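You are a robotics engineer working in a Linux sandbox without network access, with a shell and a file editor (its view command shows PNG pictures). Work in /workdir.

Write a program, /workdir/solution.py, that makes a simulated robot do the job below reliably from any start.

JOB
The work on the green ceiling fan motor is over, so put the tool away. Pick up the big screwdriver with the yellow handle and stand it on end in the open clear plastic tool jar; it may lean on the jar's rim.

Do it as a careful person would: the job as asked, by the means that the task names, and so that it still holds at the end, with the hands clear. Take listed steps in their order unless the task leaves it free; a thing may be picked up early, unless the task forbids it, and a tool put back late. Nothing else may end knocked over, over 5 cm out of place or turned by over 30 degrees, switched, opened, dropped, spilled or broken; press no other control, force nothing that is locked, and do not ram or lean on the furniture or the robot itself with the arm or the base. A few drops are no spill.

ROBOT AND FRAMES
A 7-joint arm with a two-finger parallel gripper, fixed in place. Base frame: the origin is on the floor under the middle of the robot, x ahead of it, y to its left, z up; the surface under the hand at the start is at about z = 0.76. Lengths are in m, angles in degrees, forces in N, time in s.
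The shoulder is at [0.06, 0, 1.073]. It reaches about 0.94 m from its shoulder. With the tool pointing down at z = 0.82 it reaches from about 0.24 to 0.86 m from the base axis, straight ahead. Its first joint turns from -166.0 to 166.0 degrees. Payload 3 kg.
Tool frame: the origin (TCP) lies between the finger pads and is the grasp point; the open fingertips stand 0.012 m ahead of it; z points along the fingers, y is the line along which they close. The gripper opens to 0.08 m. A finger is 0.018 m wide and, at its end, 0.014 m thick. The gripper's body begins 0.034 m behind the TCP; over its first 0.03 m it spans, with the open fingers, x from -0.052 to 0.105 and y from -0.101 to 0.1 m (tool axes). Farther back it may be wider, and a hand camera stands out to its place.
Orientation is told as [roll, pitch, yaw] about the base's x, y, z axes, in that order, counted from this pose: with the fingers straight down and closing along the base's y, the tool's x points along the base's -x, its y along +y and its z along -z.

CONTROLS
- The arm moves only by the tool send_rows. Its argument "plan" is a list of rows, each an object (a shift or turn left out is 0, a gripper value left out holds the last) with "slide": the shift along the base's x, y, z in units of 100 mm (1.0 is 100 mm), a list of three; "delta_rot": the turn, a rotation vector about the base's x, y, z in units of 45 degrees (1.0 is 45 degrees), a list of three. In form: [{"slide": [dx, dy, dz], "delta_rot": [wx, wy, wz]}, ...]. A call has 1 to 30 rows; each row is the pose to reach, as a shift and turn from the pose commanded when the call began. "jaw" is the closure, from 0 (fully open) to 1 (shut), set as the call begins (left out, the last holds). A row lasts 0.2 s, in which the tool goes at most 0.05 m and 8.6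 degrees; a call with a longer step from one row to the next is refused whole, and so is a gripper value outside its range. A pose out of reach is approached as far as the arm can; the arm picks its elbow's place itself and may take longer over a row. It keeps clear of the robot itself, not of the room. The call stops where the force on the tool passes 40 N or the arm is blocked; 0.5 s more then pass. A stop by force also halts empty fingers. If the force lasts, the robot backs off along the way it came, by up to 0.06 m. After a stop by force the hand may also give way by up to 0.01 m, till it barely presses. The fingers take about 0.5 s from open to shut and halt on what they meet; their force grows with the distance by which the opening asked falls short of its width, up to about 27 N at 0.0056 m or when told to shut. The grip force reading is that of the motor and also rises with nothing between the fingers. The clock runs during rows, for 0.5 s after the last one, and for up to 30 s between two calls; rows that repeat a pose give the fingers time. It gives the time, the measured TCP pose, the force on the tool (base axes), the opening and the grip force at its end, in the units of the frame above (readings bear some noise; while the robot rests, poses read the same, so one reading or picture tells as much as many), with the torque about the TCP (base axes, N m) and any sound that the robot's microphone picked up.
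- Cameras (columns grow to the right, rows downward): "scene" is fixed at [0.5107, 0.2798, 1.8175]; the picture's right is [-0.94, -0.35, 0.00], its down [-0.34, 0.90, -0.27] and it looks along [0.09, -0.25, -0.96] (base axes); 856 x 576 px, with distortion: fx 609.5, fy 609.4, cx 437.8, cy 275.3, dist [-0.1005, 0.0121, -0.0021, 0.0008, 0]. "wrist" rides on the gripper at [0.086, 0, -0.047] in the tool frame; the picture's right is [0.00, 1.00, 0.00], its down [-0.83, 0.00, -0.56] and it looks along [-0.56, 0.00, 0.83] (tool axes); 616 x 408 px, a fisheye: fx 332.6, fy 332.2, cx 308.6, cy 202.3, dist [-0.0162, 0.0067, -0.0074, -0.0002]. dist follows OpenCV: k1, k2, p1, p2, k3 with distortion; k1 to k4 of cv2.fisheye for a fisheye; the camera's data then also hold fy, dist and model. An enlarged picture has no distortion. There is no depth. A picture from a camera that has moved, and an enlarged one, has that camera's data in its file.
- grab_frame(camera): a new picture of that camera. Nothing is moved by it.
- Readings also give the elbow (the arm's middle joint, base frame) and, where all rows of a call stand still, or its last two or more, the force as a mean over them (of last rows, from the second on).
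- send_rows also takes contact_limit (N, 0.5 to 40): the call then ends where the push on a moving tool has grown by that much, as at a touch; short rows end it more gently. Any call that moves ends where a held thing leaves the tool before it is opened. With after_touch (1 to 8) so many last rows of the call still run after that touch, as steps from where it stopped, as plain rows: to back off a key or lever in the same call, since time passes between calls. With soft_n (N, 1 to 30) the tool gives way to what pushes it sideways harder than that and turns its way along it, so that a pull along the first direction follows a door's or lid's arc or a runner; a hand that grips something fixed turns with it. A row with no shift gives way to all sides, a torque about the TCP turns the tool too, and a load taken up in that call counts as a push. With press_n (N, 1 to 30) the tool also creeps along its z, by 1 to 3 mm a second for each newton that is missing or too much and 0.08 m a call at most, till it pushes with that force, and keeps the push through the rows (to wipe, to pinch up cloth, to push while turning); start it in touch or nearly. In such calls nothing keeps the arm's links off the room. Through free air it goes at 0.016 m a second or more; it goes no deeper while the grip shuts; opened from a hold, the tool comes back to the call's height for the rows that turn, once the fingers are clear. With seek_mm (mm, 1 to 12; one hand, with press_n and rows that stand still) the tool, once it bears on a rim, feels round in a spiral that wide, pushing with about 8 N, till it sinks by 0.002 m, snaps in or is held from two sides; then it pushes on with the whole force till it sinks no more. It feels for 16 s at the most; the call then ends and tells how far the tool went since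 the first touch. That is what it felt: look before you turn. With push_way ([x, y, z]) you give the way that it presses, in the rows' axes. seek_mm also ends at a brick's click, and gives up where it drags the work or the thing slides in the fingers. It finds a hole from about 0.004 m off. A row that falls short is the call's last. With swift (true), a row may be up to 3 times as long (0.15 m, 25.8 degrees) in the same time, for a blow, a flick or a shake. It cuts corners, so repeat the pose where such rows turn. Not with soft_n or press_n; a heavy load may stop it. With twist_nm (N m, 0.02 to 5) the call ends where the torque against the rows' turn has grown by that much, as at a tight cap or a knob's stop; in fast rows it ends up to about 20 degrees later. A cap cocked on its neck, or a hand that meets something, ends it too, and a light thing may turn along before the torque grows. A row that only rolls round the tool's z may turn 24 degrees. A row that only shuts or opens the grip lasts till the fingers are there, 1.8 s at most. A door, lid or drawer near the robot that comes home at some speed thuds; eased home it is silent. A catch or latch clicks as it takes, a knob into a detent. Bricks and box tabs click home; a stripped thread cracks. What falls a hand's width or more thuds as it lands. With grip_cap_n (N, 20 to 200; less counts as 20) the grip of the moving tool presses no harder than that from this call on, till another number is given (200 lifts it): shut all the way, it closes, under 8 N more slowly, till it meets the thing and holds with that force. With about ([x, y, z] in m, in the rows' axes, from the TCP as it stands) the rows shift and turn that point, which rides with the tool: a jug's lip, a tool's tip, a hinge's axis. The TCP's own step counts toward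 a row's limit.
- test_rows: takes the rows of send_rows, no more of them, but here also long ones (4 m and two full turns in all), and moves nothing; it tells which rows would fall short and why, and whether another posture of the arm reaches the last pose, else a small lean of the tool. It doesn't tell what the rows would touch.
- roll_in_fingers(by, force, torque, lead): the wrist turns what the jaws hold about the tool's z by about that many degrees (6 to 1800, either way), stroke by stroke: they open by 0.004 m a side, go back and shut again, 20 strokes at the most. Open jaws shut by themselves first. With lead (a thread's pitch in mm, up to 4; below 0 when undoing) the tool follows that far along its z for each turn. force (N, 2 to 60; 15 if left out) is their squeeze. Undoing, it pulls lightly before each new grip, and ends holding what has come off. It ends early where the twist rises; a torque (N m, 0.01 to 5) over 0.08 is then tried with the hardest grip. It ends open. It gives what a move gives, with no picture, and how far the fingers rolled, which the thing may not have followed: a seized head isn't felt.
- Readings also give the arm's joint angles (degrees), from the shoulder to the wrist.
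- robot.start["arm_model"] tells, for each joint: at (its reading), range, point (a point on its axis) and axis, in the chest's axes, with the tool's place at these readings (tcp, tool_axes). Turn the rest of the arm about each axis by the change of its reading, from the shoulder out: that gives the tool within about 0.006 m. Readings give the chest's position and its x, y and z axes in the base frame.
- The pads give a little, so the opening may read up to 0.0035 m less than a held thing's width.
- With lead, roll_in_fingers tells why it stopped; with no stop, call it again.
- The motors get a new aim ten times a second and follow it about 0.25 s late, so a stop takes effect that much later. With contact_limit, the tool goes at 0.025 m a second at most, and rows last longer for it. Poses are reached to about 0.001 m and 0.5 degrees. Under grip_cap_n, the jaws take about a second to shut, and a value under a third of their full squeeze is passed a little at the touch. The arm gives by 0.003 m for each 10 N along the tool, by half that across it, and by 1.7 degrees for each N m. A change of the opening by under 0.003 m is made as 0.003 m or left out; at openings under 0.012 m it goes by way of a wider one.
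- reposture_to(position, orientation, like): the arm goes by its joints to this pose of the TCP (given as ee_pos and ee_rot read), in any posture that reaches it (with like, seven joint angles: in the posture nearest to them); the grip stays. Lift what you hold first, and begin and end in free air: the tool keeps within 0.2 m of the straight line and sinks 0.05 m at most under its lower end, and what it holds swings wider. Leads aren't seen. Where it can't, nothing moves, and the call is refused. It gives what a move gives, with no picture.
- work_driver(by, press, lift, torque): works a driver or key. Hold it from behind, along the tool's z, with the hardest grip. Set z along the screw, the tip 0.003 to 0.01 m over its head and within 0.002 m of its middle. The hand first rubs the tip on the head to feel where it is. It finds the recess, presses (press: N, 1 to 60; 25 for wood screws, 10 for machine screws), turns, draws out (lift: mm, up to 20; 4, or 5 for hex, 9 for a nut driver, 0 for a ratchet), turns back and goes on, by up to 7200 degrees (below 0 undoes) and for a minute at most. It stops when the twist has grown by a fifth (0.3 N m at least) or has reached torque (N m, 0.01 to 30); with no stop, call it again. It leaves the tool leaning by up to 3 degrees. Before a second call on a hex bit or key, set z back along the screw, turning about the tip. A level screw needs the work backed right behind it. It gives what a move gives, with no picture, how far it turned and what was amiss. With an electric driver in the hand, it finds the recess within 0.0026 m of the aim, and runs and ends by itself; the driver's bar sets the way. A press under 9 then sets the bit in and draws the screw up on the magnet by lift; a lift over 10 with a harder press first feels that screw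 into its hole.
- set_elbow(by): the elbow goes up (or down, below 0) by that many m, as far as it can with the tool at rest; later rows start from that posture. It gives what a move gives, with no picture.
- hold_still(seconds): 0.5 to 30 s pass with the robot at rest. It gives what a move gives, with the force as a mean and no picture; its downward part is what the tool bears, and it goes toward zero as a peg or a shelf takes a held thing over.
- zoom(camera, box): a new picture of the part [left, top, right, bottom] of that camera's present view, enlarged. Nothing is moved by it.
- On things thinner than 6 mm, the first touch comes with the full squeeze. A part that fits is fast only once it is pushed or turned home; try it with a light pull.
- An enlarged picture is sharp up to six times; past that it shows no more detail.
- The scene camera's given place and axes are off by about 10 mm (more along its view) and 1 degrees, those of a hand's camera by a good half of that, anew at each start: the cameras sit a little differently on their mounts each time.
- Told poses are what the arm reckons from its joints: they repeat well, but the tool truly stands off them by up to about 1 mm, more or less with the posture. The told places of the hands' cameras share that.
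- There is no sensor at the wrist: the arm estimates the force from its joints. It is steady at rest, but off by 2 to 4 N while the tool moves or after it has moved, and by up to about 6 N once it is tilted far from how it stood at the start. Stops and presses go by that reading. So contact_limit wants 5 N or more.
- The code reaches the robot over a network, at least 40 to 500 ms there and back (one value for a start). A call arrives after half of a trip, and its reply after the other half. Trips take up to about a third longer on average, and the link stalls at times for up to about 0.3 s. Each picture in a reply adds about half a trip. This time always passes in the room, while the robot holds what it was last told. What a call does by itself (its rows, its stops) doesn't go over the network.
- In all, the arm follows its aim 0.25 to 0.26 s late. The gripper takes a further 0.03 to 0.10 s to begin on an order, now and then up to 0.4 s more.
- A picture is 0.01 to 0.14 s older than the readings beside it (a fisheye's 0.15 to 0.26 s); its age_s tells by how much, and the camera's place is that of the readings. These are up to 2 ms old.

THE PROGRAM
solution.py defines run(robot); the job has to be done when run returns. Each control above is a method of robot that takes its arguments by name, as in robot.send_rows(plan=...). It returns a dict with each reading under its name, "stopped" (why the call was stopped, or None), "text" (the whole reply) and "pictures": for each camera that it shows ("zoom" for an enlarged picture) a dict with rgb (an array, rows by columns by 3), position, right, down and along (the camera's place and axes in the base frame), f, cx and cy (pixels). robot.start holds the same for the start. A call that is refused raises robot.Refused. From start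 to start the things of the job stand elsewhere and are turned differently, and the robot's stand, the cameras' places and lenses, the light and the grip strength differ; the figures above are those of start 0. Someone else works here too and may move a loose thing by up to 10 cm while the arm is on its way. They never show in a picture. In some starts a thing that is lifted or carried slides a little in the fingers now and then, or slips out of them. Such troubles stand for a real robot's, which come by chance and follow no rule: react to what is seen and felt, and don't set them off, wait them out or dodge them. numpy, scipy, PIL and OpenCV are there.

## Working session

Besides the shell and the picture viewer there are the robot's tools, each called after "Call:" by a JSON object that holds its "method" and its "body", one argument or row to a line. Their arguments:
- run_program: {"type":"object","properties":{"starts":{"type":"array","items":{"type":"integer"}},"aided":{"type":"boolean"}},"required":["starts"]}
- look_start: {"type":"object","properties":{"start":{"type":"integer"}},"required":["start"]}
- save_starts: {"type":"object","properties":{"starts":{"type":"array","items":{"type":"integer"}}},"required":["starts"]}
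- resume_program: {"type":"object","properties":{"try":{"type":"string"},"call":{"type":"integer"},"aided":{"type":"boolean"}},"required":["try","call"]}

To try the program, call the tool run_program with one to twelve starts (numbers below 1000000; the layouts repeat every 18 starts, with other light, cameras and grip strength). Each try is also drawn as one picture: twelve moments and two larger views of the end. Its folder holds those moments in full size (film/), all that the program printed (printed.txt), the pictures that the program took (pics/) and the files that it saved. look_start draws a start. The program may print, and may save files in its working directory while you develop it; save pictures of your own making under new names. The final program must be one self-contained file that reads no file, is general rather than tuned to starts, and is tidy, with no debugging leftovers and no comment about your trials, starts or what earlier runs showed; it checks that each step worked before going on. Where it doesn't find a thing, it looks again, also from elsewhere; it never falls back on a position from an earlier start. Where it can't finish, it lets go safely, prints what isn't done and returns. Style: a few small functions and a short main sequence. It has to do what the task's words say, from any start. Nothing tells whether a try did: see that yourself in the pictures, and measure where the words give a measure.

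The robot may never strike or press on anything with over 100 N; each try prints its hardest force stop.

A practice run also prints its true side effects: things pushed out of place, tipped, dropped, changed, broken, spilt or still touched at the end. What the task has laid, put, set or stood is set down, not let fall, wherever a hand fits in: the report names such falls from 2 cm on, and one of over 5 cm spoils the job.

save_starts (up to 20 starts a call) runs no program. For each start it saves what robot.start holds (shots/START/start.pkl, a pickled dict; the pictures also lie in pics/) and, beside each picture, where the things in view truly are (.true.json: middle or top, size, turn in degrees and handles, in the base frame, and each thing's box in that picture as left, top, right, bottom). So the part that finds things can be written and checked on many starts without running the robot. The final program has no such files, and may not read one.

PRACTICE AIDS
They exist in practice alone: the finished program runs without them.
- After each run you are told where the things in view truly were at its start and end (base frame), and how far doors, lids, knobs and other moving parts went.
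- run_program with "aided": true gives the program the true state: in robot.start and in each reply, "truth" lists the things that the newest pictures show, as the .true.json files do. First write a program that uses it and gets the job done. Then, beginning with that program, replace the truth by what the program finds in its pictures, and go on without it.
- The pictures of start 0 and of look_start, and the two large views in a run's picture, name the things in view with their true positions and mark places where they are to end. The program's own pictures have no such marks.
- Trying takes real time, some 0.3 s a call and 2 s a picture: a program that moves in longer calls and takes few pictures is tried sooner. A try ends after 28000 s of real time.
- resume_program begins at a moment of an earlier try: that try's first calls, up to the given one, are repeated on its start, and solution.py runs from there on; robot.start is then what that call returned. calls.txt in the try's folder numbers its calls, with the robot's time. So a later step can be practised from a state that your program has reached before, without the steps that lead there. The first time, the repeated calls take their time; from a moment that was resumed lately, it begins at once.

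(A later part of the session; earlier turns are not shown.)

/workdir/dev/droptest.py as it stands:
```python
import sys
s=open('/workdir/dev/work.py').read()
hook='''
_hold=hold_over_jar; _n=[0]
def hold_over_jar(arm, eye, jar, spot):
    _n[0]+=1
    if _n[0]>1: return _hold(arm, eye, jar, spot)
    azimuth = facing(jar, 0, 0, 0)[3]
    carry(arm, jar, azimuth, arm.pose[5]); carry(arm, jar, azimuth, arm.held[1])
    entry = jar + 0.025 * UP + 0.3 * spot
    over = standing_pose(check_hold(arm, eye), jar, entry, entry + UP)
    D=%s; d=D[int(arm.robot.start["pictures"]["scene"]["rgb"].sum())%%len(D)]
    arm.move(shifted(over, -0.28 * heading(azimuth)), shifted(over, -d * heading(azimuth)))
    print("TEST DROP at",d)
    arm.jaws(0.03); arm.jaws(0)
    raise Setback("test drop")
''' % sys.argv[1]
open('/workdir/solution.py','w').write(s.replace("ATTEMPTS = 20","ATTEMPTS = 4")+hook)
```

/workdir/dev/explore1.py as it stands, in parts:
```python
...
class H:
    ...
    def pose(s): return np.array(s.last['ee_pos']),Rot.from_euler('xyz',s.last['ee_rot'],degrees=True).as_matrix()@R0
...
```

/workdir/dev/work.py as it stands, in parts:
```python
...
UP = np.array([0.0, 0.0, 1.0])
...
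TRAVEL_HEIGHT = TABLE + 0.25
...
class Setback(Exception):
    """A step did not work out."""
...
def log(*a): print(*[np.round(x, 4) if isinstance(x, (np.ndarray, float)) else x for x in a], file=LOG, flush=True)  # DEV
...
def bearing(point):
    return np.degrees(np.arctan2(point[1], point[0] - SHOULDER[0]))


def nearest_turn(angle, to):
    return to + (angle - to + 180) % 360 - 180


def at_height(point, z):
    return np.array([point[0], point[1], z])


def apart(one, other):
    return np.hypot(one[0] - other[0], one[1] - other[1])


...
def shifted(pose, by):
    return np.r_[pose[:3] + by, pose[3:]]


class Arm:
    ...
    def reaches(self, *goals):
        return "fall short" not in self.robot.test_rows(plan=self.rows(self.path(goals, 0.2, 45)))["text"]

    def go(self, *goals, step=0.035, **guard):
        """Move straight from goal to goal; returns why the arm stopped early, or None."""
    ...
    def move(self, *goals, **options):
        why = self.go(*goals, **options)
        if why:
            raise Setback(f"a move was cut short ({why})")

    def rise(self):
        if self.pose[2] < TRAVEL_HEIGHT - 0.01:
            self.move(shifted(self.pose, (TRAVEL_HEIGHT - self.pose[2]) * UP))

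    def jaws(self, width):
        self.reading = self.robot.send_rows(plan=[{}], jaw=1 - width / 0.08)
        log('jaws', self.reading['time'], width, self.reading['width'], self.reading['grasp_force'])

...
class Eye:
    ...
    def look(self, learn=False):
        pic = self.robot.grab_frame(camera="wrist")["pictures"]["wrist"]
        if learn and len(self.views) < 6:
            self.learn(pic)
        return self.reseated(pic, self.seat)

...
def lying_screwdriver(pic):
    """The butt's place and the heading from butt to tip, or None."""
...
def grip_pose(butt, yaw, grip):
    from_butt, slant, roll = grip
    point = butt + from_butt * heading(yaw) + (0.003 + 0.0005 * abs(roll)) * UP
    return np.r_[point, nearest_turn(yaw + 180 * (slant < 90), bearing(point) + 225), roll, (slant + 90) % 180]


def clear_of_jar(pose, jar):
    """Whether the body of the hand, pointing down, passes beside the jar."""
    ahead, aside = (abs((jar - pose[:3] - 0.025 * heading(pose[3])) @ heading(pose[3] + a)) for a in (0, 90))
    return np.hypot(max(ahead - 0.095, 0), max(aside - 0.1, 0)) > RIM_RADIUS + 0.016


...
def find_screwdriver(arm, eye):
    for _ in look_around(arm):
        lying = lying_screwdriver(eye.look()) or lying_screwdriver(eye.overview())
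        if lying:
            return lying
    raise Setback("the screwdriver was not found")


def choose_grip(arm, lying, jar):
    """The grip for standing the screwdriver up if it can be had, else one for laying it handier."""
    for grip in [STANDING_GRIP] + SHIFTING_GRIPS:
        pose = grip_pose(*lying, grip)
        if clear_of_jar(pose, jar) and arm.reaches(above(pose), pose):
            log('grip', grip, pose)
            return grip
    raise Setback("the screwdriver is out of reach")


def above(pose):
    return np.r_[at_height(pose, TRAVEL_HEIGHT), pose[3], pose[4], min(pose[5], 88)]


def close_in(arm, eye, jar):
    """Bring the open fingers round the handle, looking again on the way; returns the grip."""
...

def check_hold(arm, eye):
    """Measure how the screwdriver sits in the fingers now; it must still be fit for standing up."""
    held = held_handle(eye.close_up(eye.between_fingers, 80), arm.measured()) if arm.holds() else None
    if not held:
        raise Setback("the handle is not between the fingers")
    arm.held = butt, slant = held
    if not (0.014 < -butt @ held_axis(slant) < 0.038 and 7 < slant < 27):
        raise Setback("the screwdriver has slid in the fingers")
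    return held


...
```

```bash
cd /workdir && python3 - <<'P'
s=open('dev/work.py').read()
old=s[s.index("def above(pose)"):s.index("def check_hold")]
new='''def home_in(arm, eye, aim, grip):
    """Go toward a grip pose in two stages, correcting it from new pictures; None if they disagree."""
    for high, slack in ((True, 0.025), (False, 0.008)):
        arm.move(above(aim) if high else shifted(aim, 0.08 * UP))
        lying = lying_screwdriver(eye.look(learn=high))
        if not lying:
            return None
        before, aim = aim, grip_pose(*lying, grip)
        aim[3] = nearest_turn(aim[3], before[3])
        if apart(aim, before) > slack or abs(aim[3] - before[3]) > 8:
            return None
    return aim


def close_in(arm, eye, jar):
    """Bring the open fingers round the handle; returns the grip."""
    for _ in range(4):
        lying = find_screwdriver(arm, eye)
        grip = choose_grip(arm, lying, jar)
        aim = home_in(arm, eye, grip_pose(*lying, grip), grip)
        if aim is not None:
            arm.jaws(0.05)
            arm.move(shifted(aim, 0.045 * UP))
            if arm.go(aim, step=0.005, contact_limit=8) and arm.pose[2] > aim[2] + 0.004:
                raise Setback("the hand met something over the handle")
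            return grip
        arm.rise()
    raise Setback("the screwdriver does not lie still")


'''
s=s.replace(old,new)
s=s.replace('''def clear_of_jar(''','''def above(pose):
    return np.r_[at_height(pose, TRAVEL_HEIGHT), pose[3:5], min(pose[5], 88)]


def clear_of_jar(''')
open('dev/work.py','w').write(s)
P
python3 dev/droptest.py "[0.28,0.0,0.10,0.04,0.22]"
```

```text
(no output)
```

Call:
{"method": "run_program", "body": {
  "starts": [2,4,9,10,12,14,15,16,17]
}}

```text
start 2: the program ran to its end; ended at 125 s after 72 calls; force stops 0; side effects: none; picture: runs/017_start2/film.png
truly, at the start (base frame, m): yellow screwdriver middle [0.622, 0.338, 0.772], turned -81.0 degrees; plastic jar middle [0.815, 0.117, 0.85], turned -90.0 degrees
truly, at the end (base frame, m): yellow screwdriver middle [0.821, 0.112, 0.876], turned 71.0 degrees; plastic jar middle [0.816, 0.117, 0.85], turned -90.0 degrees; small screwdriver middle [0.792, 0.298, 0.765], turned 64.0 degrees; green screwdriver middle [0.825, 0.119, 0.814], turned 103.0 degrees; big spanner middle [0.796, 0.197, 0.766], turned -177.0 degrees; centre punch middle [0.81, 0.115, 0.802], turned 104.0 degrees; cover screw middle [0.892, 0.358, 0.801], turned -90.0 degrees; blue pliers middle [0.671, 0.122, 0.766], turned -159.0 degrees; small spanner middle [0.831, 0.235, 0.762], turned 138.0 degrees; blue pliers handle middle [0.686, 0.11, 0.766], turned to 0.0 degrees (shut 0.0, open 32.0); brown wire middle [0.885, 0.466, 0.828]; old bearing middle [0.782, 0.125, 0.769], turned -90.0 degrees; yellow wire middle [0.893, 0.467, 0.828]; ring spanner middle [0.884, 0.241, 0.767], turned -62.0 degrees; red pliers middle [0.66, 0.07, 0.77], turned -179.0 degrees; wire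 connector middle [0.786, 0.095, 0.772], turned -90.0 degrees
truly, parts that move: blue pliers handle turns from 0 (shut) to 32 (open) degrees: 0 at the start, 0 to 0 on the way, 0 at the end; red pliers handle turns from 0 (shut) to 32 (open) degrees: -0 at the start, -0 to -0 on the way, -0 at the end; green motor shaft turns from 0 (shut) to 360 (open) degrees: -0 at the start, -0 to -0 on the way, -0 at the end
Setback: a move was cut short (stopped in row 6: the held thing left the tool; the commanded pose is now the measured one)
The screwdriver stands in the jar.

start 4: the program ran to its end; ended at 87 s after 54 calls; force stops 0; side effects: none; picture: runs/017_start4/film.png
truly, at the start (base frame, m): yellow screwdriver middle [0.529, 0.31, 0.772], turned -141.0 degrees; plastic jar middle [0.815, 0.067, 0.85], turned -90.0 degrees
truly, at the end (base frame, m): yellow screwdriver middle [0.517, 0.286, 0.772], turned -123.0 degrees; plastic jar middle [0.815, 0.067, 0.85], turned -90.0 degrees; cover screw middle [0.821, 0.437, 0.801], turned -90.0 degrees; small screwdriver middle [0.792, 0.248, 0.765], turned 64.0 degrees; brown wire middle [0.885, 0.416, 0.828]; blue pliers middle [0.671, 0.072, 0.766], turned -159.0 degrees; cover screw middle [0.892, 0.308, 0.801], turned -90.0 degrees; green motor shaft middle [0.893, 0.392, 0.794], turned to -0.0 degrees (shut 0.0, open 360.0); green fan motor middle [0.893, 0.392, 0.79], turned -90.0 degrees; terminal block middle [0.882, 0.46, 0.821], turned 154.0 degrees; big spanner middle [0.796, 0.147, 0.766], turned -177.0 degrees; small spanner middle [0.831, 0.185, 0.762], turned 138.0 degrees; blue pliers handle middle [0.686, 0.06, 0.766], turned to 0.0 degrees (shut 0.0, open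 32.0); hex screw middle [0.897, 0.282, 0.764], turned 145.0 degrees; green wire middle [0.929, 0.426, 0.831]; cream wire middle [0.935, 0.436, 0.832]
truly, parts that move: blue pliers handle turns from 0 (shut) to 32 (open) degrees: 0 at the start, 0 to 0 on the way, 0 at the end; green motor shaft turns from 0 (shut) to 360 (open) degrees: -0 at the start, -0 to -0 on the way, -0 at the end; red pliers handle turns from 0 (shut) to 32 (open) degrees: -0 at the start, -0 to -0 on the way, -0 at the end
TEST DROP at 0.28
Setback: test drop
Setback: a move was cut short (out of reach)
Setback: a move was cut short (out of reach)
Setback: a move was cut short (out of reach)
Setback: a move was cut short (out of reach)
Not done: the screwdriver does not stand in the jar.

start 9: the program ran to its end; ended at 160 s after 97 calls; force stops 0; side effects: none; picture: runs/017_start9/film.png
truly, at the start (base frame, m): yellow screwdriver middle [0.686, 0.39, 0.772], turned -97.0 degrees; plastic jar middle [0.815, 0.067, 0.85], turned -90.0 degrees; pry bar middle [0.558, -0.037, 0.767], turned -162.0 degrees
truly, at the end (base frame, m): yellow screwdriver middle [0.821, 0.061, 0.876], turned 70.0 degrees; plastic jar middle [0.816, 0.067, 0.85], turned -90.0 degrees; green screwdriver middle [0.825, 0.069, 0.814], turned 103.0 degrees; small screwdriver middle [0.792, 0.248, 0.765], turned 64.0 degrees; cover screw middle [0.892, 0.308, 0.801], turned -90.0 degrees; centre punch middle [0.81, 0.065, 0.802], turned 104.0 degrees; big spanner middle [0.796, 0.147, 0.766], turned -177.0 degrees; small spanner middle [0.831, 0.185, 0.762], turned 138.0 degrees; brown wire middle [0.885, 0.416, 0.828]; blue pliers middle [0.671, 0.072, 0.766], turned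 -159.0 degrees; cover screw middle [0.821, 0.437, 0.801], turned -90.0 degrees; ring spanner middle [0.884, 0.191, 0.767], turned -62.0 degrees; old bearing middle [0.782, 0.075, 0.769], turned -90.0 degrees; blue pliers handle middle [0.686, 0.06, 0.766], turned to 0.0 degrees (shut 0.0, open 32.0); hex screw middle [0.897, 0.282, 0.764], turned 145.0 degrees; green motor shaft middle [0.893, 0.392, 0.794], turned to -0.0 degrees (shut 0.0, open 360.0)
truly, parts that move: blue pliers handle turns from 0 (shut) to 32 (open) degrees: 0 at the start, 0 to 0 on the way, 0 at the end; green motor shaft turns from 0 (shut) to 360 (open) degrees: -0 at the start, -0 to -0 on the way, -0 at the end; red pliers handle turns from 0 (shut) to 32 (open) degrees: -0 at the start, -0 to -0 on the way, -0 at the end
TEST DROP at 0.04
Setback: test drop
The screwdriver stands in the jar.

start 10: the program ran to its end; ended at 79 s after 49 calls; force stops 0; side effects: none; picture: runs/017_start10/film.png
truly, at the start (base frame, m): yellow screwdriver middle [0.639, 0.393, 0.772], turned -107.0 degrees; plastic jar middle [0.865, 0.117, 0.85], turned -90.0 degrees; pry bar middle [0.608, 0.012, 0.767], turned -162.0 degrees
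truly, at the end (base frame, m): yellow screwdriver middle [0.87, 0.118, 0.874], turned 136.0 degrees; plastic jar middle [0.866, 0.117, 0.85], turned -90.0 degrees; green screwdriver middle [0.874, 0.119, 0.814], turned 102.0 degrees; small screwdriver middle [0.842, 0.298, 0.765], turned 64.0 degrees; centre punch middle [0.86, 0.115, 0.802], turned 103.0 degrees; big spanner middle [0.846, 0.197, 0.766], turned -177.0 degrees; blue pliers middle [0.721, 0.122, 0.766], turned -159.0 degrees; small spanner middle [0.881, 0.235, 0.762], turned 138.0 degrees; cover screw middle [0.942, 0.358, 0.801], turned -90.0 degrees; blue pliers handle middle [0.736, 0.11, 0.766], turned to 0.0 degrees (shut 0.0, open 32.0); old bearing middle [0.831, 0.125, 0.769], turned -90.0 degrees; wire connector middle [0.835, 0.095, 0.772], turned -90.0 degrees; ring spanner middle [0.934, 0.241, 0.767], turned -62.0 degrees; red pliers middle [0.71, 0.07, 0.77], turned -179.0 degrees; brown wire middle [0.935, 0.466, 0.828]; yellow wire middle [0.943, 0.467, 0.828]
truly, parts that move: blue pliers handle turns from 0 (shut) to 32 (open) degrees: 0 at the start, 0 to 0 on the way, 0 at the end; green motor shaft turns from 0 (shut) to 360 (open) degrees: -0 at the start, -0 to -0 on the way, -0 at the end; red pliers handle turns from 0 (shut) to 32 (open) degrees: -0 at the start, -0 to -0 on the way, -0 at the end
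TEST DROP at 0.0
Setback: test drop
The screwdriver stands in the jar.

start 12: the program ran to its end; ended at 160 s after 142 calls; force stops 0; side effects: none; picture: runs/017_start12/film.png
truly, at the start (base frame, m): yellow screwdriver middle [0.617, 0.369, 0.772], turned -92.0 degrees; plastic jar middle [0.815, 0.067, 0.85], turned -90.0 degrees
truly, at the end (base frame, m): yellow screwdriver middle [1.079, 0.201, 0.772], turned 34.0 degrees; plastic jar middle [0.815, 0.067, 0.85], turned -90.0 degrees; small screwdriver middle [0.792, 0.248, 0.765], turned 64.0 degrees; green screwdriver middle [0.824, 0.069, 0.814], turned 103.0 degrees; cover screw middle [0.892, 0.308, 0.801], turned -90.0 degrees; big spanner middle [0.796, 0.147, 0.766], turned -177.0 degrees; centre punch middle [0.81, 0.065, 0.802], turned 104.0 degrees; small spanner middle [0.831, 0.185, 0.762], turned 138.0 degrees; brown wire middle [0.885, 0.416, 0.828]; blue pliers middle [0.671, 0.072, 0.766], turned -159.0 degrees; cover screw middle [0.821, 0.437, 0.801], turned -90.0 degrees; blue pliers handle middle [0.686, 0.06, 0.766], turned to 0.0 degrees (shut 0.0, open 32.0); old bearing middle [0.781, 0.075, 0.769], turned -90.0 degrees; ring spanner middle [0.884, 0.191, 0.767], turned -62.0 degrees; green motor shaft middle [0.893, 0.392, 0.794], turned to -0.0 degrees (shut 0.0, open 360.0); hex screw middle [0.897, 0.282, 0.764], turned 145.0 degrees
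truly, parts that move: blue pliers handle turns from 0 (shut) to 32 (open) degrees: 0 at the start, 0 to 0 on the way, 0 at the end; green motor shaft turns from 0 (shut) to 360 (open) degrees: -0 at the start, -0 to -0 on the way, -0 at the end; red pliers handle turns from 0 (shut) to 32 (open) degrees: -0 at the start, -0 to -0 on the way, -0 at the end
TEST DROP at 0.1
Setback: test drop
Setback: the screwdriver is out of reach
Setback: the screwdriver is out of reach
Setback: the screwdriver is out of reach
Not done: the screwdriver does not stand in the jar.

start 14: the program ran to its end; ended at 202 s after 107 calls; force stops 0; side effects: small screwdriver was pushed out of place; picture: runs/017_start14/film.png
truly, at the start (base frame, m): yellow screwdriver middle [0.66, 0.393, 0.772], turned 124.0 degrees; plastic jar middle [0.865, 0.067, 0.85], turned -90.0 degrees
truly, at the end (base frame, m): yellow screwdriver middle [0.768, 0.245, 0.771], turned 179.0 degrees; plastic jar middle [0.865, 0.067, 0.85], turned -90.0 degrees; small screwdriver middle [0.825, 0.221, 0.766], turned 33.0 degrees; green screwdriver middle [0.874, 0.069, 0.814], turned 103.0 degrees; cover screw middle [0.942, 0.308, 0.801], turned -90.0 degrees; centre punch middle [0.86, 0.065, 0.802], turned 104.0 degrees; big spanner middle [0.846, 0.147, 0.766], turned -177.0 degrees; small spanner middle [0.881, 0.185, 0.762], turned 138.0 degrees; brown wire middle [0.935, 0.416, 0.828]; yellow wire middle [0.943, 0.417, 0.828]; ring spanner middle [0.934, 0.191, 0.767], turned -62.0 degrees; cover screw middle [0.871, 0.437, 0.801], turned -90.0 degrees; blue pliers middle [0.721, 0.072, 0.766], turned -159.0 degrees; old bearing middle [0.831, 0.075, 0.769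], turned -90.0 degrees; blue pliers handle middle [0.736, 0.06, 0.766], turned to 0.0 degrees (shut 0.0, open 32.0); hex screw middle [0.947, 0.282, 0.764], turned 145.0 degrees
truly, parts that move: blue pliers handle turns from 0 (shut) to 32 (open) degrees: 0 at the start, 0 to 0 on the way, 0 at the end; green motor shaft turns from 0 (shut) to 360 (open) degrees: -0 at the start, -0 to -0 on the way, -0 at the end; red pliers handle turns from 0 (shut) to 32 (open) degrees: -0 at the start, -0 to -0 on the way, -0 at the end
TEST DROP at 0.28
Setback: test drop
Setback: a move was cut short (stopped in row 11: the held thing left the tool; the commanded pose is now the measured one)
Setback: a move was cut short (stopped in row 20: the held thing left the tool; the commanded pose is now the measured one)
Setback: a move was cut short (stopped in row 4: the held thing left the tool; the commanded pose is now the measured one)
Not done: the screwdriver does not stand in the jar.

start 15: the program ran to its end; ended at 199 s after 115 calls; force stops 0; side effects: none; picture: runs/017_start15/film.png
truly, at the start (base frame, m): yellow screwdriver middle [0.552, 0.399, 0.772], turned -53.0 degrees; plastic jar middle [0.815, 0.067, 0.85], turned -90.0 degrees; pry bar middle [0.558, -0.037, 0.767], turned -162.0 degrees; red pliers middle [0.66, 0.02, 0.77], turned -179.0 degrees; red pliers handle middle [0.668, -0.003, 0.773], turned to -0.0 degrees (shut 0.0, open 32.0); blue pliers middle [0.671, 0.072, 0.766], turned -159.0 degrees; blue pliers handle middle [0.686, 0.06, 0.766], turned to 0.0 degrees (shut 0.0, open 32.0)
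truly, at the end (base frame, m): yellow screwdriver middle [1.112, -0.147, 0.814], turned -67.0 degrees; plastic jar middle [0.815, 0.067, 0.85], turned -90.0 degrees; small screwdriver middle [0.792, 0.248, 0.765], turned 64.0 degrees; green screwdriver middle [0.824, 0.069, 0.814], turned 103.0 degrees; cover screw middle [0.892, 0.308, 0.801], turned -90.0 degrees; big spanner middle [0.796, 0.147, 0.766], turned -177.0 degrees; brown wire middle [0.885, 0.416, 0.828]; centre punch middle [0.81, 0.065, 0.802], turned 104.0 degrees; small spanner middle [0.831, 0.185, 0.762], turned 138.0 degrees; yellow wire middle [0.893, 0.417, 0.828]; ring spanner middle [0.884, 0.191, 0.767], turned -62.0 degrees; blue pliers middle [0.671, 0.072, 0.766], turned -159.0 degrees; old bearing middle [0.781, 0.075, 0.769], turned -90.0 degrees; green motor shaft middle [0.893, 0.392, 0.794], turned to -0.0 degrees (shut 0.0, open 360.0); hex screw middle [0.897, 0.282, 0.764], turned 145.0 degrees; green wire middle [0.929, 0.426, 0.831]
truly, parts that move: red pliers handle turns from 0 (shut) to 32 (open) degrees: -0 at the start, -0 to -0 on the way, -0 at the end; blue pliers handle turns from 0 (shut) to 32 (open) degrees: 0 at the start, 0 to 0 on the way, 0 at the end; green motor shaft turns from 0 (shut) to 360 (open) degrees: -0 at the start, -0 to -0 on the way, -0 at the end
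TEST DROP at 0.04
Setback: test drop
Setback: the screwdriver was not found
Setback: the screwdriver was not found
Setback: the screwdriver was not found
Not done: the screwdriver does not stand in the jar.

start 16: the program ran to its end; ended at 62 s after 32 calls; force stops 0; side effects: none; picture: runs/017_start16/film.png
truly, at the start (base frame, m): yellow screwdriver middle [0.53, 0.334, 0.772], turned 180.0 degrees; plastic jar middle [0.815, 0.017, 0.85], turned -90.0 degrees; pry bar middle [0.558, -0.088, 0.767], turned -162.0 degrees
truly, at the end (base frame, m): yellow screwdriver middle [0.817, 0.022, 0.874], turned 138.0 degrees; plastic jar middle [0.813, 0.02, 0.85], turned -88.0 degrees; cover screw middle [0.892, 0.258, 0.801], turned -90.0 degrees; small screwdriver middle [0.792, 0.198, 0.765], turned 64.0 degrees; cover screw middle [0.821, 0.387, 0.801], turned -90.0 degrees; green screwdriver middle [0.821, 0.023, 0.814], turned 104.0 degrees; big spanner middle [0.796, 0.097, 0.766], turned -177.0 degrees; small spanner middle [0.831, 0.135, 0.762], turned 138.0 degrees; centre punch middle [0.808, 0.018, 0.802], turned 105.0 degrees; green motor shaft middle [0.893, 0.342, 0.794], turned to -0.0 degrees (shut 0.0, open 360.0); green fan motor middle [0.893, 0.342, 0.79], turned -90.0 degrees; terminal block middle [0.882, 0.41, 0.821], turned 154.0 degrees; ring spanner middle [0.884, 0.141, 0.767], turned -62.0 degrees; cream wire middle [0.935, 0.386, 0.832]; hex screw middle [0.897, 0.232, 0.764], turned 145.0 degrees; small washer middle [0.897, 0.207, 0.761], turned -30.0 degrees
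truly, parts that move: green motor shaft turns from 0 (shut) to 360 (open) degrees: -0 at the start, -0 to -0 on the way, -0 at the end; blue pliers handle turns from 0 (shut) to 32 (open) degrees: 0 at the start, 0 to 0 on the way, -0 at the end; red pliers handle turns from 0 (shut) to 32 (open) degrees: -0 at the start, -0 to -0 on the way, -0 at the end
TEST DROP at 0.0
Setback: test drop
The screwdriver stands in the jar.

start 17: the program ran to its end; ended at 137 s after 94 calls; force stops 0; side effects: none; picture: runs/017_start17/film.png
truly, at the start (base frame, m): yellow screwdriver middle [0.561, 0.427, 0.772], turned 157.0 degrees; plastic jar middle [0.865, 0.067, 0.85], turned -90.0 degrees
truly, at the end (base frame, m): yellow screwdriver middle [0.872, 0.062, 0.876], turned 73.0 degrees; plastic jar middle [0.866, 0.067, 0.85], turned -90.0 degrees; small screwdriver middle [0.842, 0.248, 0.765], turned 64.0 degrees; green screwdriver middle [0.875, 0.069, 0.814], turned 103.0 degrees; cover screw middle [0.942, 0.308, 0.801], turned -90.0 degrees; centre punch middle [0.86, 0.065, 0.802], turned 104.0 degrees; big spanner middle [0.846, 0.147, 0.766], turned -177.0 degrees; small spanner middle [0.881, 0.185, 0.762], turned 138.0 degrees; blue pliers middle [0.721, 0.072, 0.766], turned -159.0 degrees; yellow wire middle [0.943, 0.417, 0.828]; cover screw middle [0.871, 0.437, 0.801], turned -90.0 degrees; old bearing middle [0.832, 0.075, 0.769], turned -90.0 degrees; ring spanner middle [0.934, 0.191, 0.767], turned -62.0 degrees; blue pliers handle middle [0.736, 0.06, 0.766], turned to 0.0 degrees (shut 0.0, open 32.0); hex screw middle [0.947, 0.282, 0.764], turned 145.0 degrees; wire connector middle [0.835, 0.045, 0.772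], turned -90.0 degrees
truly, parts that move: blue pliers handle turns from 0 (shut) to 32 (open) degrees: 0 at the start, 0 to 0 on the way, 0 at the end; green motor shaft turns from 0 (shut) to 360 (open) degrees: -0 at the start, -0 to -0 on the way, -0 at the end; red pliers handle turns from 0 (shut) to 32 (open) degrees: -0 at the start, -0 to -0 on the way, -0 at the end
Setback: a move was cut short (stopped in row 14: the held thing left the tool; the commanded pose is now the measured one)
Setback: a move was cut short (stopped in row 7: the held thing left the tool; the commanded pose is now the measured one)
The screwdriver stands in the jar.
```

```bash
cd /workdir && grep -v "^mouth\|^seat\|^standing\|^spot" runs/017_start4/log.txt | tail -28 | cut -c1-250; echo; grep "^grip\|^SETBACK\|^jaws\|^held" runs/017_start14/log.txt | cut -c1-160
```

```text
go 51.3 [  0.7665   0.1441   1.04   301.0846   0.      40.    ] [-0.0001 -0.0002 -0.0005  0.1921  0.0641 -0.1   ] w 0.0795 F [4.2, -1.8, -1.1] q [49.8, 34.2, -36.4, 91.3, -36.9, 54.9, -80.5] None
go 53.9 [  0.7898   0.1055   1.04   301.0846   0.      40.    ] [-0.0002  0.0004  0.0003  0.192   0.0643 -0.    ] w 0.0795 F [2.8, -1.6, -0.1] q [45.3, 35.8, -36.2, 89.3, -36.3, 52.1, -83.5] None
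go 58.5 [  0.484    0.2962   1.18   300.9206   0.      85.    ] [-0.0007  0.0006 -0.0001 -0.1206  0.      0.    ] w 0.0795 F [1.1, -0.8, 0.5] q [63.3, -8.7, -24.7, 111.4, -8.8, 77.4, -79.9] None
lying? 1.2241 0.021211624 [ 0.3474  0.2473 86.741  -0.8584]
lying? 0.8029 0.4236784 [  0.3527   0.347  267.0325  -0.596 ]
grip (0.027, 16, 0) [  0.3513   0.32     0.7754 447.0325   0.     106.    ]
go 64.2 [  0.3513   0.32     1.01   447.0325   0.      88.    ] [-0.0002  0.0002 -0.0003 -0.0325  0.      0.    ] w 0.0795 F [1.8, -1.6, 0.2] q [88.2, -20.7, -40.5, 145.7, -15.9, 49.8, -207.4] None
lying? 1.2113 0 [ 0.3494  0.2446 86.5965 -0.5518]
lying? 0.6707 0.7698531 [  0.3552   0.3456 266.7248  -0.5066]
go 67.5 [  0.3537   0.3186   0.8554 446.7248   0.     106.    ] [ 0.0002 -0.     -0.0002  0.0752  0.      0.    ] w 0.0795 F [2.1, -1.9, 0.0] q [149.3, -58.9, -97.8, 135.2, -68.5, 79.2, -169.8] None
lying? 0.9669 0 [ 0.3506  0.2461 86.7667 -0.8063]
lying? 0.5505 0.7662134 [  0.3563   0.3465 266.7222  -0.8895]
jaws 69.0 0.05 0.0496 0.1
go 70.2 [  0.3547   0.3196   0.8204 446.7222   0.     106.    ] [-0.0001 -0.0002 -0.0002  0.0778  0.      0.    ] w 0.0496 F [3.3, -1.7, -0.3] q [152.3, -60.4, -103.2, 134.4, -72.3, 76.5, -168.5] None
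go 72.9 [  0.3547   0.3196   0.7754 446.7222   0.     106.    ] [-0.0002  0.0001 -0.0001  0.0778  0.      0.    ] w 0.0496 F [2.4, -1.2, 0.5] q [156.0, -63.1, -109.8, 132.9, -77.3, 73.5, -166.8] None
jaws 74.4 0 0.0226 45.4
held [25.774   1.4031 -2.4246 15.7218] from butt 25.4668 fill 0.9682
go 77.6 [  0.6372   0.3216   0.8272 371.3882   0.     106.    ] [-0.088   0.0551 -0.0006 54.7118  0.      0.1   ] w 0.0226 F [2.1, -0.8, -1.1] q [163.9, -91.4, -91.8, 92.9, -88.5, 104.2, -168.9] None
SETBACK 77.6 a move was cut short (out of reach)
go 78.5 [  0.6401   0.2891   0.8271 351.9206   0.     105.7218] [-0.0831  0.0836 -0.0001 70.7794  0.     -0.2218] w 0.0226 F [2.9, -0.8, 0.1] q [163.5, -98.7, -85.7, 92.1, -95.1, 109.7, -167.0] None
SETBACK 78.5 a move was cut short (out of reach)
go 79.5 [  0.6401   0.2891   0.8271 351.9206   0.     105.7218] [-0.075   0.0816  0.0002 67.6794  0.     -0.2218] w 0.0226 F [1.9, -1.4, 0.4] q [163.6, -91.5, -91.6, 90.4, -87.6, 103.5, -165.1] None
SETBACK 79.5 a move was cut short (out of reach)
go 80.5 [  0.6401   0.2891   0.8271 351.9206   0.     105.7218] [-0.0701  0.0791 -0.0003 65.6794  0.     -0.2218] w 0.0226 F [1.4, -2.3, -1.5] q [163.6, -91.6, -91.6, 89.5, -87.4, 103.3, -164.0] None
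SETBACK 80.5 a move was cut short (out of reach)
go 83.5 [  0.57     0.3682   0.774  417.6      0.     105.5   ] [-0.0006 -0.0015  0.0019 -0.5     0.      0.1   ] w 0.0226 F [3.8, -1.7, 0.2] q [163.6, -99.2, -91.2, 88.7, -95.0, 103.7, -164.2] None
jaws 84.6 0.05 0.0503 0.1
go 86.5 [  0.57     0.3682   0.924  417.6      0.     105.5   ] [ 0.0009 -0.0012  0.0005 -0.5     0.      0.1   ] w 0.0503 F [1.9, -1.2, 1.0] q [163.8, -76.3, -92.9, 88.6, -72.3, 102.6, -165.1] None

grip (0.027, 16, 0) [  0.7109   0.3133   0.7754 303.4714   0.     106.    ]
jaws 28.1 0.05 0.05 0.0
jaws 34.4 0 0.0224 42.7
held [27.0991  0.8677 -4.5062 16.3654] from butt 27.2708 fill 0.961
held [27.5264  1.2157 -4.0688 16.3747] from butt 27.557 fill 0.9586
jaws 48.0 0.03 0.0305 0.1
jaws 49.2 0 0.0 30.3
SETBACK 49.2 test drop
jaws 50.7 0.08 0.0794 0.0
grip (0.027, 16, 0) [  0.6034   0.5417   0.7754 119.4518   0.     106.    ]
jaws 82.3 0.05 0.0502 0.0
jaws 88.6 0 0.0224 43.3
held [26.8113 -0.4484 -4.5676 16.3698] from butt 27.0117 fill 0.9616
SETBACK 92.0 a move was cut short (stopped in row 11: the held thing left the tool; the commanded pose is now the measured one)
jaws 93.2 0.05 0.0502 0.1
jaws 97.0 0.08 0.0799 0.1
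grip (0.027, 16, 0) [  0.5031   0.4144   0.7754 141.5715   0.     106.    ]
jaws 131.0 0.05 0.05 0.1
jaws 137.1 0 0.0224 43.2
held [26.1829 -0.5193 -4.2568 16.0422] from butt 26.3396 fill 0.9564
SETBACK 142.5 a move was cut short (stopped in row 20: the held thing left the tool; the commanded pose is now the measured one)
jaws 143.9 0.05 0.0497 0.0
jaws 147.5 0.08 0.0797 0.0
grip (0.027, 16, 0) [  0.4408   0.2727   0.7754 217.0447   0.     106.    ]
jaws 174.6 0.05 0.0497 0.0
jaws 181.0 0 0.0224 43.4
held [25.0986  0.4257 -2.1481 15.9409] from butt 24.7234 fill 0.9673
held [24.5914  1.0455 -1.8894 15.86  ] from butt 24.1717 fill 0.9598
SETBACK 193.7 a move was cut short (stopped in row 4: the held thing left the tool; the commanded pose is now the measured one)
jaws 195.1 0.08 0.0799 0.0
```

View /workdir/runs/017_start4/film.png

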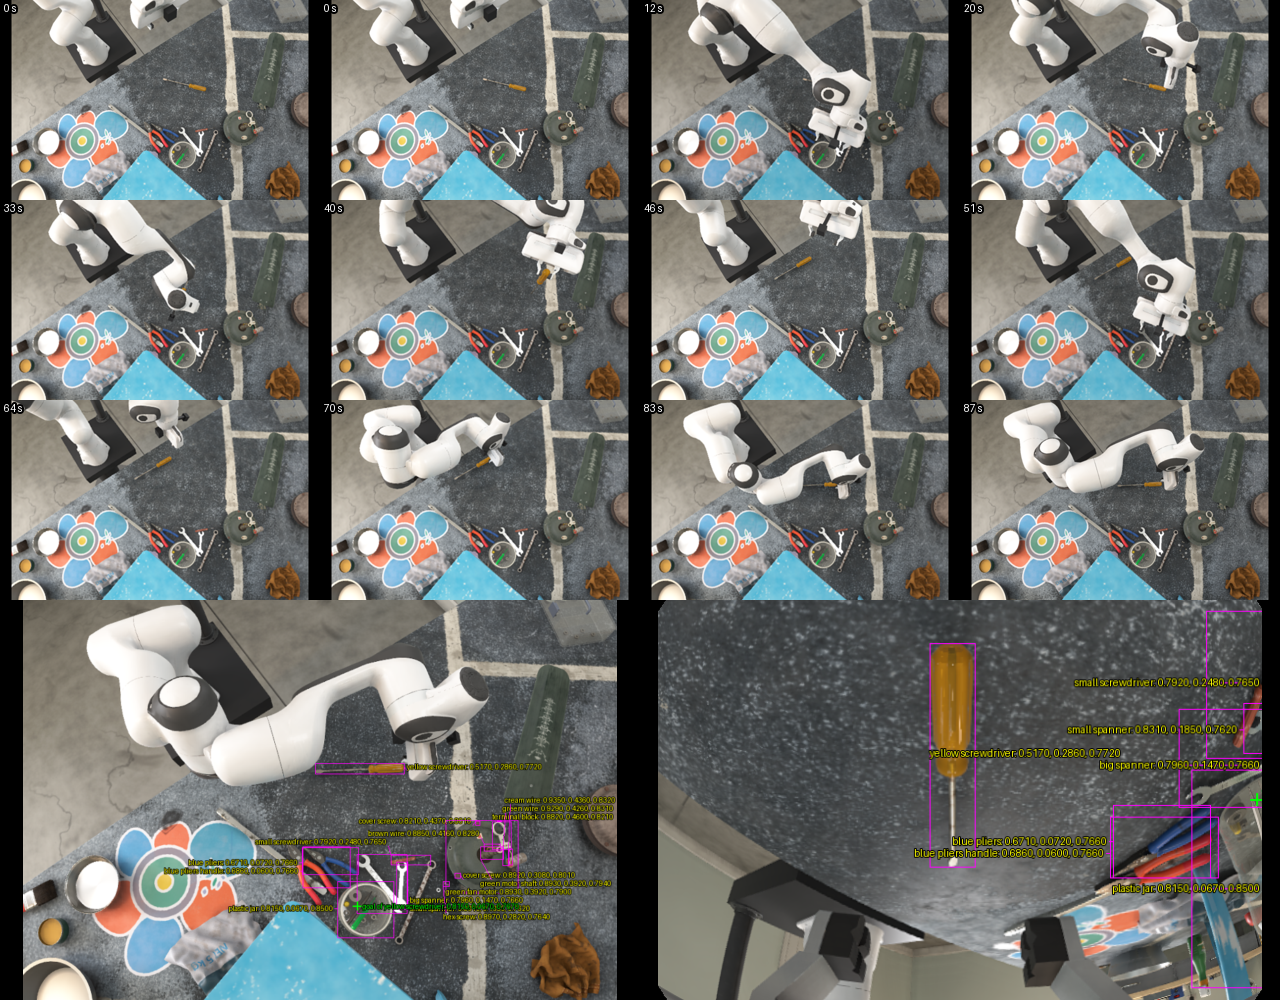

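```bash
cd /workdir && python3 - <<'P'
import glob,re,numpy as np
from scipy.spatial.transform import Rotation as R
def elbow_z(q):
    q=np.radians(q); r=R.from_euler('ZYZ',q[:3]); return 1.073+r.apply([0.0825,0,0.316])[2]
for d in sorted(glob.glob('runs/01[1-47]_*')):
    t=open(d+'/log.txt').read()
    Q=np.array([eval(x) for x in re.findall(r' q (\[.*?\])',t)])
    G=[(a,np.array(b.split(),float)) for a,b in re.findall(r'grip \((.*?)\) \[(.*?)\]',t)]
    print(d[5:],'rel',[(round(g[3]-np.degrees(np.arctan2(g[1],g[0]-0.06)))) if a.startswith('0.027') else 'S%d'%round(g[3]-np.degrees(np.arctan2(g[1],g[0]-0.06))) for a,g in G],'q1',Q[:,0].min(),Q[:,0].max(),'q3',Q[:,2].min(),Q[:,2].max(),'q7',Q[:,6].min(),Q[:,6].max(),'elbow z %.2f'%min(elbow_z(q) for q in Q))
P
```

```text
011_start12 rel [49] q1 2.2 71.8 q3 -52.2 19.8 q7 -112.6 119.1 elbow z 1.10
011_start13 rel [85, 258] q1 -123.7 48.6 q3 -15.8 140.2 q7 -138.4 117.4 elbow z 1.16
011_start2 rel [60, 274] q1 -114.4 64.2 q3 -30.9 118.1 q7 -99.2 119.4 elbow z 1.17
011_start4 rel [365] q1 24.0 76.4 q3 -40.4 5.2 q7 -183.4 -43.9 elbow z 1.21
011_start5 rel [334, 337, 278, 283, 259] q1 30.1 139.2 q3 -106.7 -3.1 q7 -163.5 -67.3 elbow z 1.20
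011_start9 rel ['S226', 111] q1 -43.7 30.6 q3 4.1 62.7 q7 -112.2 118.1 elbow z 1.11
012_start100 rel ['S215', 325] q1 0.0 47.5 q3 -5.9 27.9 q7 -141.4 39.8 elbow z 1.15
012_start101 rel [332] q1 18.4 67.8 q3 -29.9 8.5 q7 -154.3 -42.4 elbow z 1.17
012_start102 rel [49] q1 -0.7 72.2 q3 -51.4 20.5 q7 -110.9 119.3 elbow z 1.10
012_start103 rel [84, 101] q1 -40.7 56.7 q3 -26.7 57.3 q7 -83.1 110.3 elbow z 1.24
012_start104 rel [278] q1 6.6 52.4 q3 -14.2 12.8 q7 -115.3 -45.3 elbow z 1.18
012_start105 rel [79, 76] q1 -35.6 77.2 q3 -26.5 55.6 q7 -81.7 114.0 elbow z 1.24
012_start106 rel [329] q1 7.0 52.9 q3 -19.7 16.9 q7 -149.1 -42.2 elbow z 1.21
012_start107 rel [303] q1 -1.6 44.6 q3 -6.3 22.3 q7 -124.4 -44.6 elbow z 1.17
012_start108 rel [104] q1 -45.1 51.5 q3 -20.8 57.9 q7 -82.0 98.6 elbow z 1.24
012_start109 rel [342] q1 18.0 67.3 q3 -29.1 11.6 q7 -161.5 -41.8 elbow z 1.18
012_start110 rel [60] q1 -31.6 64.2 q3 -31.2 55.5 q7 -85.3 119.3 elbow z 1.17
012_start111 rel [75] q1 -40.2 40.9 q3 0.5 60.9 q7 -124.8 116.7 elbow z 1.10
013_start104 rel [278, 278, 275, 281, 290, 271, 'S155', 325, 323, 321] q1 -129.0 36.6 q3 -22.7 142.0 q7 -171.3 6.0 elbow z 1.10
013_start111 rel [] q1 -9.6 43.6 q3 -21.0 29.2 q7 -114.6 -97.2 elbow z 1.39
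013_start112 rel [365] q1 29.6 87.1 q3 -49.0 -1.5 q7 -185.3 -45.3 elbow z 1.21
013_start113 rel [333] q1 42.6 143.5 q3 -108.0 -18.5 q7 -168.4 -62.6 elbow z 1.19
013_start114 rel [68] q1 -36.3 63.9 q3 -25.0 56.3 q7 -85.5 114.7 elbow z 1.19
013_start115 rel [98] q1 -42.7 42.8 q3 -1.9 59.9 q7 -119.1 104.0 elbow z 1.23
013_start116 rel [311] q1 17.7 66.4 q3 -28.5 9.7 q7 -137.1 -43.5 elbow z 1.14
013_start117 rel ['S227', 111, 287] q1 -63.5 28.9 q3 9.2 113.3 q7 -111.7 118.8 elbow z 1.11
014_start0 rel [105] q1 -127.3 42.5 q3 -7.6 129.6 q7 -96.8 105.4 elbow z 1.23
014_start1 rel [343, 272] q1 14.1 71.4 q3 -34.3 14.4 q7 -160.8 -42.9 elbow z 1.18
014_start11 rel [332, 142] q1 -43.1 49.5 q3 -14.6 60.4 q7 -148.9 90.5 elbow z 1.17
014_start3 rel [75, 260] q1 -45.2 47.2 q3 -8.6 59.7 q7 -95.3 112.3 elbow z 1.10
014_start4 rel [364, 138] q1 -18.0 83.8 q3 -35.9 37.3 q7 -183.2 40.1 elbow z 1.20
014_start6 rel [68, 210, 268] q1 -130.9 64.2 q3 -25.1 143.6 q7 -139.1 114.4 elbow z 1.12
014_start7 rel [98] q1 -132.8 54.3 q3 -14.9 132.3 q7 -102.5 96.3 elbow z 1.21
014_start8 rel [311, 105] q1 -37.4 61.1 q3 -18.5 57.8 q7 -135.2 95.0 elbow z 1.14
017_start10 rel ['S215', 325] q1 8.4 54.8 q3 -9.9 20.4 q7 -144.8 36.0 elbow z 1.16
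017_start12 rel [48] q1 2.4 72.7 q3 -52.1 20.9 q7 -112.5 119.1 elbow z 1.10
017_start14 rel [278, 75, 98, 181] q1 -127.4 70.7 q3 -30.2 155.7 q7 -138.6 109.6 elbow z 1.11
017_start15 rel [79] q1 -119.6 59.0 q3 -9.6 145.5 q7 -129.4 118.5 elbow z 1.24
017_start16 rel [329] q1 3.9 51.7 q3 -15.2 18.2 q7 -148.1 -45.6 elbow z 1.21
017_start17 rel [303, 294, 272] q1 -1.6 47.2 q3 -8.6 26.3 q7 -127.6 -44.8 elbow z 1.18
017_start2 rel [61, 191] q1 -116.8 64.2 q3 -31.0 142.6 q7 -138.5 119.1 elbow z 1.14
017_start4 rel [365, 399] q1 24.4 163.9 q3 -109.8 5.0 q7 -207.4 -49.5 elbow z 1.02
017_start9 rel ['S227', 111, 277] q1 -120.4 30.8 q3 4.1 141.5 q7 -141.3 118.0 elbow z 1.11
```

```bash
cd /workdir && python3 - <<'P'
import glob,re,numpy as np
n=0;grips=0;runs=0;hit=0
for d in sorted(glob.glob('runs/01[1-47]_*')):
    L=open(d+'/log.txt').read().split('\n'); g=0; runs+=1; k=0
    for i,l in enumerate(L):
        m=re.match(r'jaws (\S+) 0 0.02',l)
        if m: g=float(m.group(1)); grips+=1
        if l.startswith('SETBACK') and 'left the tool' in l:
            a,b=re.findall(r'\[(.*?)\]',[x for x in L[:i] if x.startswith('go')][-1])[:2]
            p=np.array(a.split(),float)+np.array(b.split(),float); n+=1; k=1
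            print(d[5:],'t %.1f'%(float(l.split()[1])-g),'height %.2f dip %.0f'%(p[2]-0.76,p[5]))
    hit+=k
print(n,'slips',grips,'grips',runs,'runs',hit,'runs with slips')
P
```

```text
011_start13 t 11.2 height 0.13 dip 87
011_start2 t 12.3 height 0.12 dip 87
011_start5 t 1.9 height 0.07 dip 106
011_start5 t 7.5 height 0.20 dip 63
011_start5 t 1.9 height 0.07 dip 106
011_start5 t 5.7 height 0.23 dip 53
012_start103 t 2.6 height 0.07 dip 106
012_start105 t 2.0 height 0.07 dip 106
013_start104 t 2.5 height 0.07 dip 106
013_start104 t 1.6 height 0.07 dip 106
013_start104 t 2.3 height 0.07 dip 106
013_start104 t 1.7 height 0.07 dip 106
013_start104 t 5.5 height 0.16 dip 76
013_start104 t 7.1 height 0.27 dip 15
013_start104 t 2.0 height 0.07 dip 106
013_start104 t 1.7 height 0.07 dip 106
013_start117 t 11.6 height 0.23 dip 48
014_start1 t 8.8 height 0.18 dip 69
014_start6 t 8.1 height 0.07 dip 106
014_start6 t 4.2 height 0.07 dip 106
017_start14 t 3.4 height 0.07 dip 106
017_start14 t 5.4 height 0.07 dip 106
017_start14 t 12.7 height 0.36 dip 16
017_start17 t 3.5 height 0.07 dip 106
017_start17 t 4.7 height 0.14 dip 84
017_start2 t 7.8 height 0.07 dip 106
26 slips 81 grips 43 runs 12 runs with slips
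```

```bash
cd /workdir && python3 - <<'P'
s=open('dev/work.py').read()
s=s.replace('''        if clear_of_jar(pose, jar) and arm.reaches(above(pose), pose):
''','''        within_wrist_range = 55 < pose[3] - bearing(pose) < 378
        if within_wrist_range and clear_of_jar(pose, jar) and arm.reaches(above(pose), pose):
''')
s=s.replace('''        aim[3] = nearest_turn(aim[3], before[3])
''','')
open('dev/work.py','w').write(s)
P
cp dev/work.py solution.py
```

```text
(no output)
```

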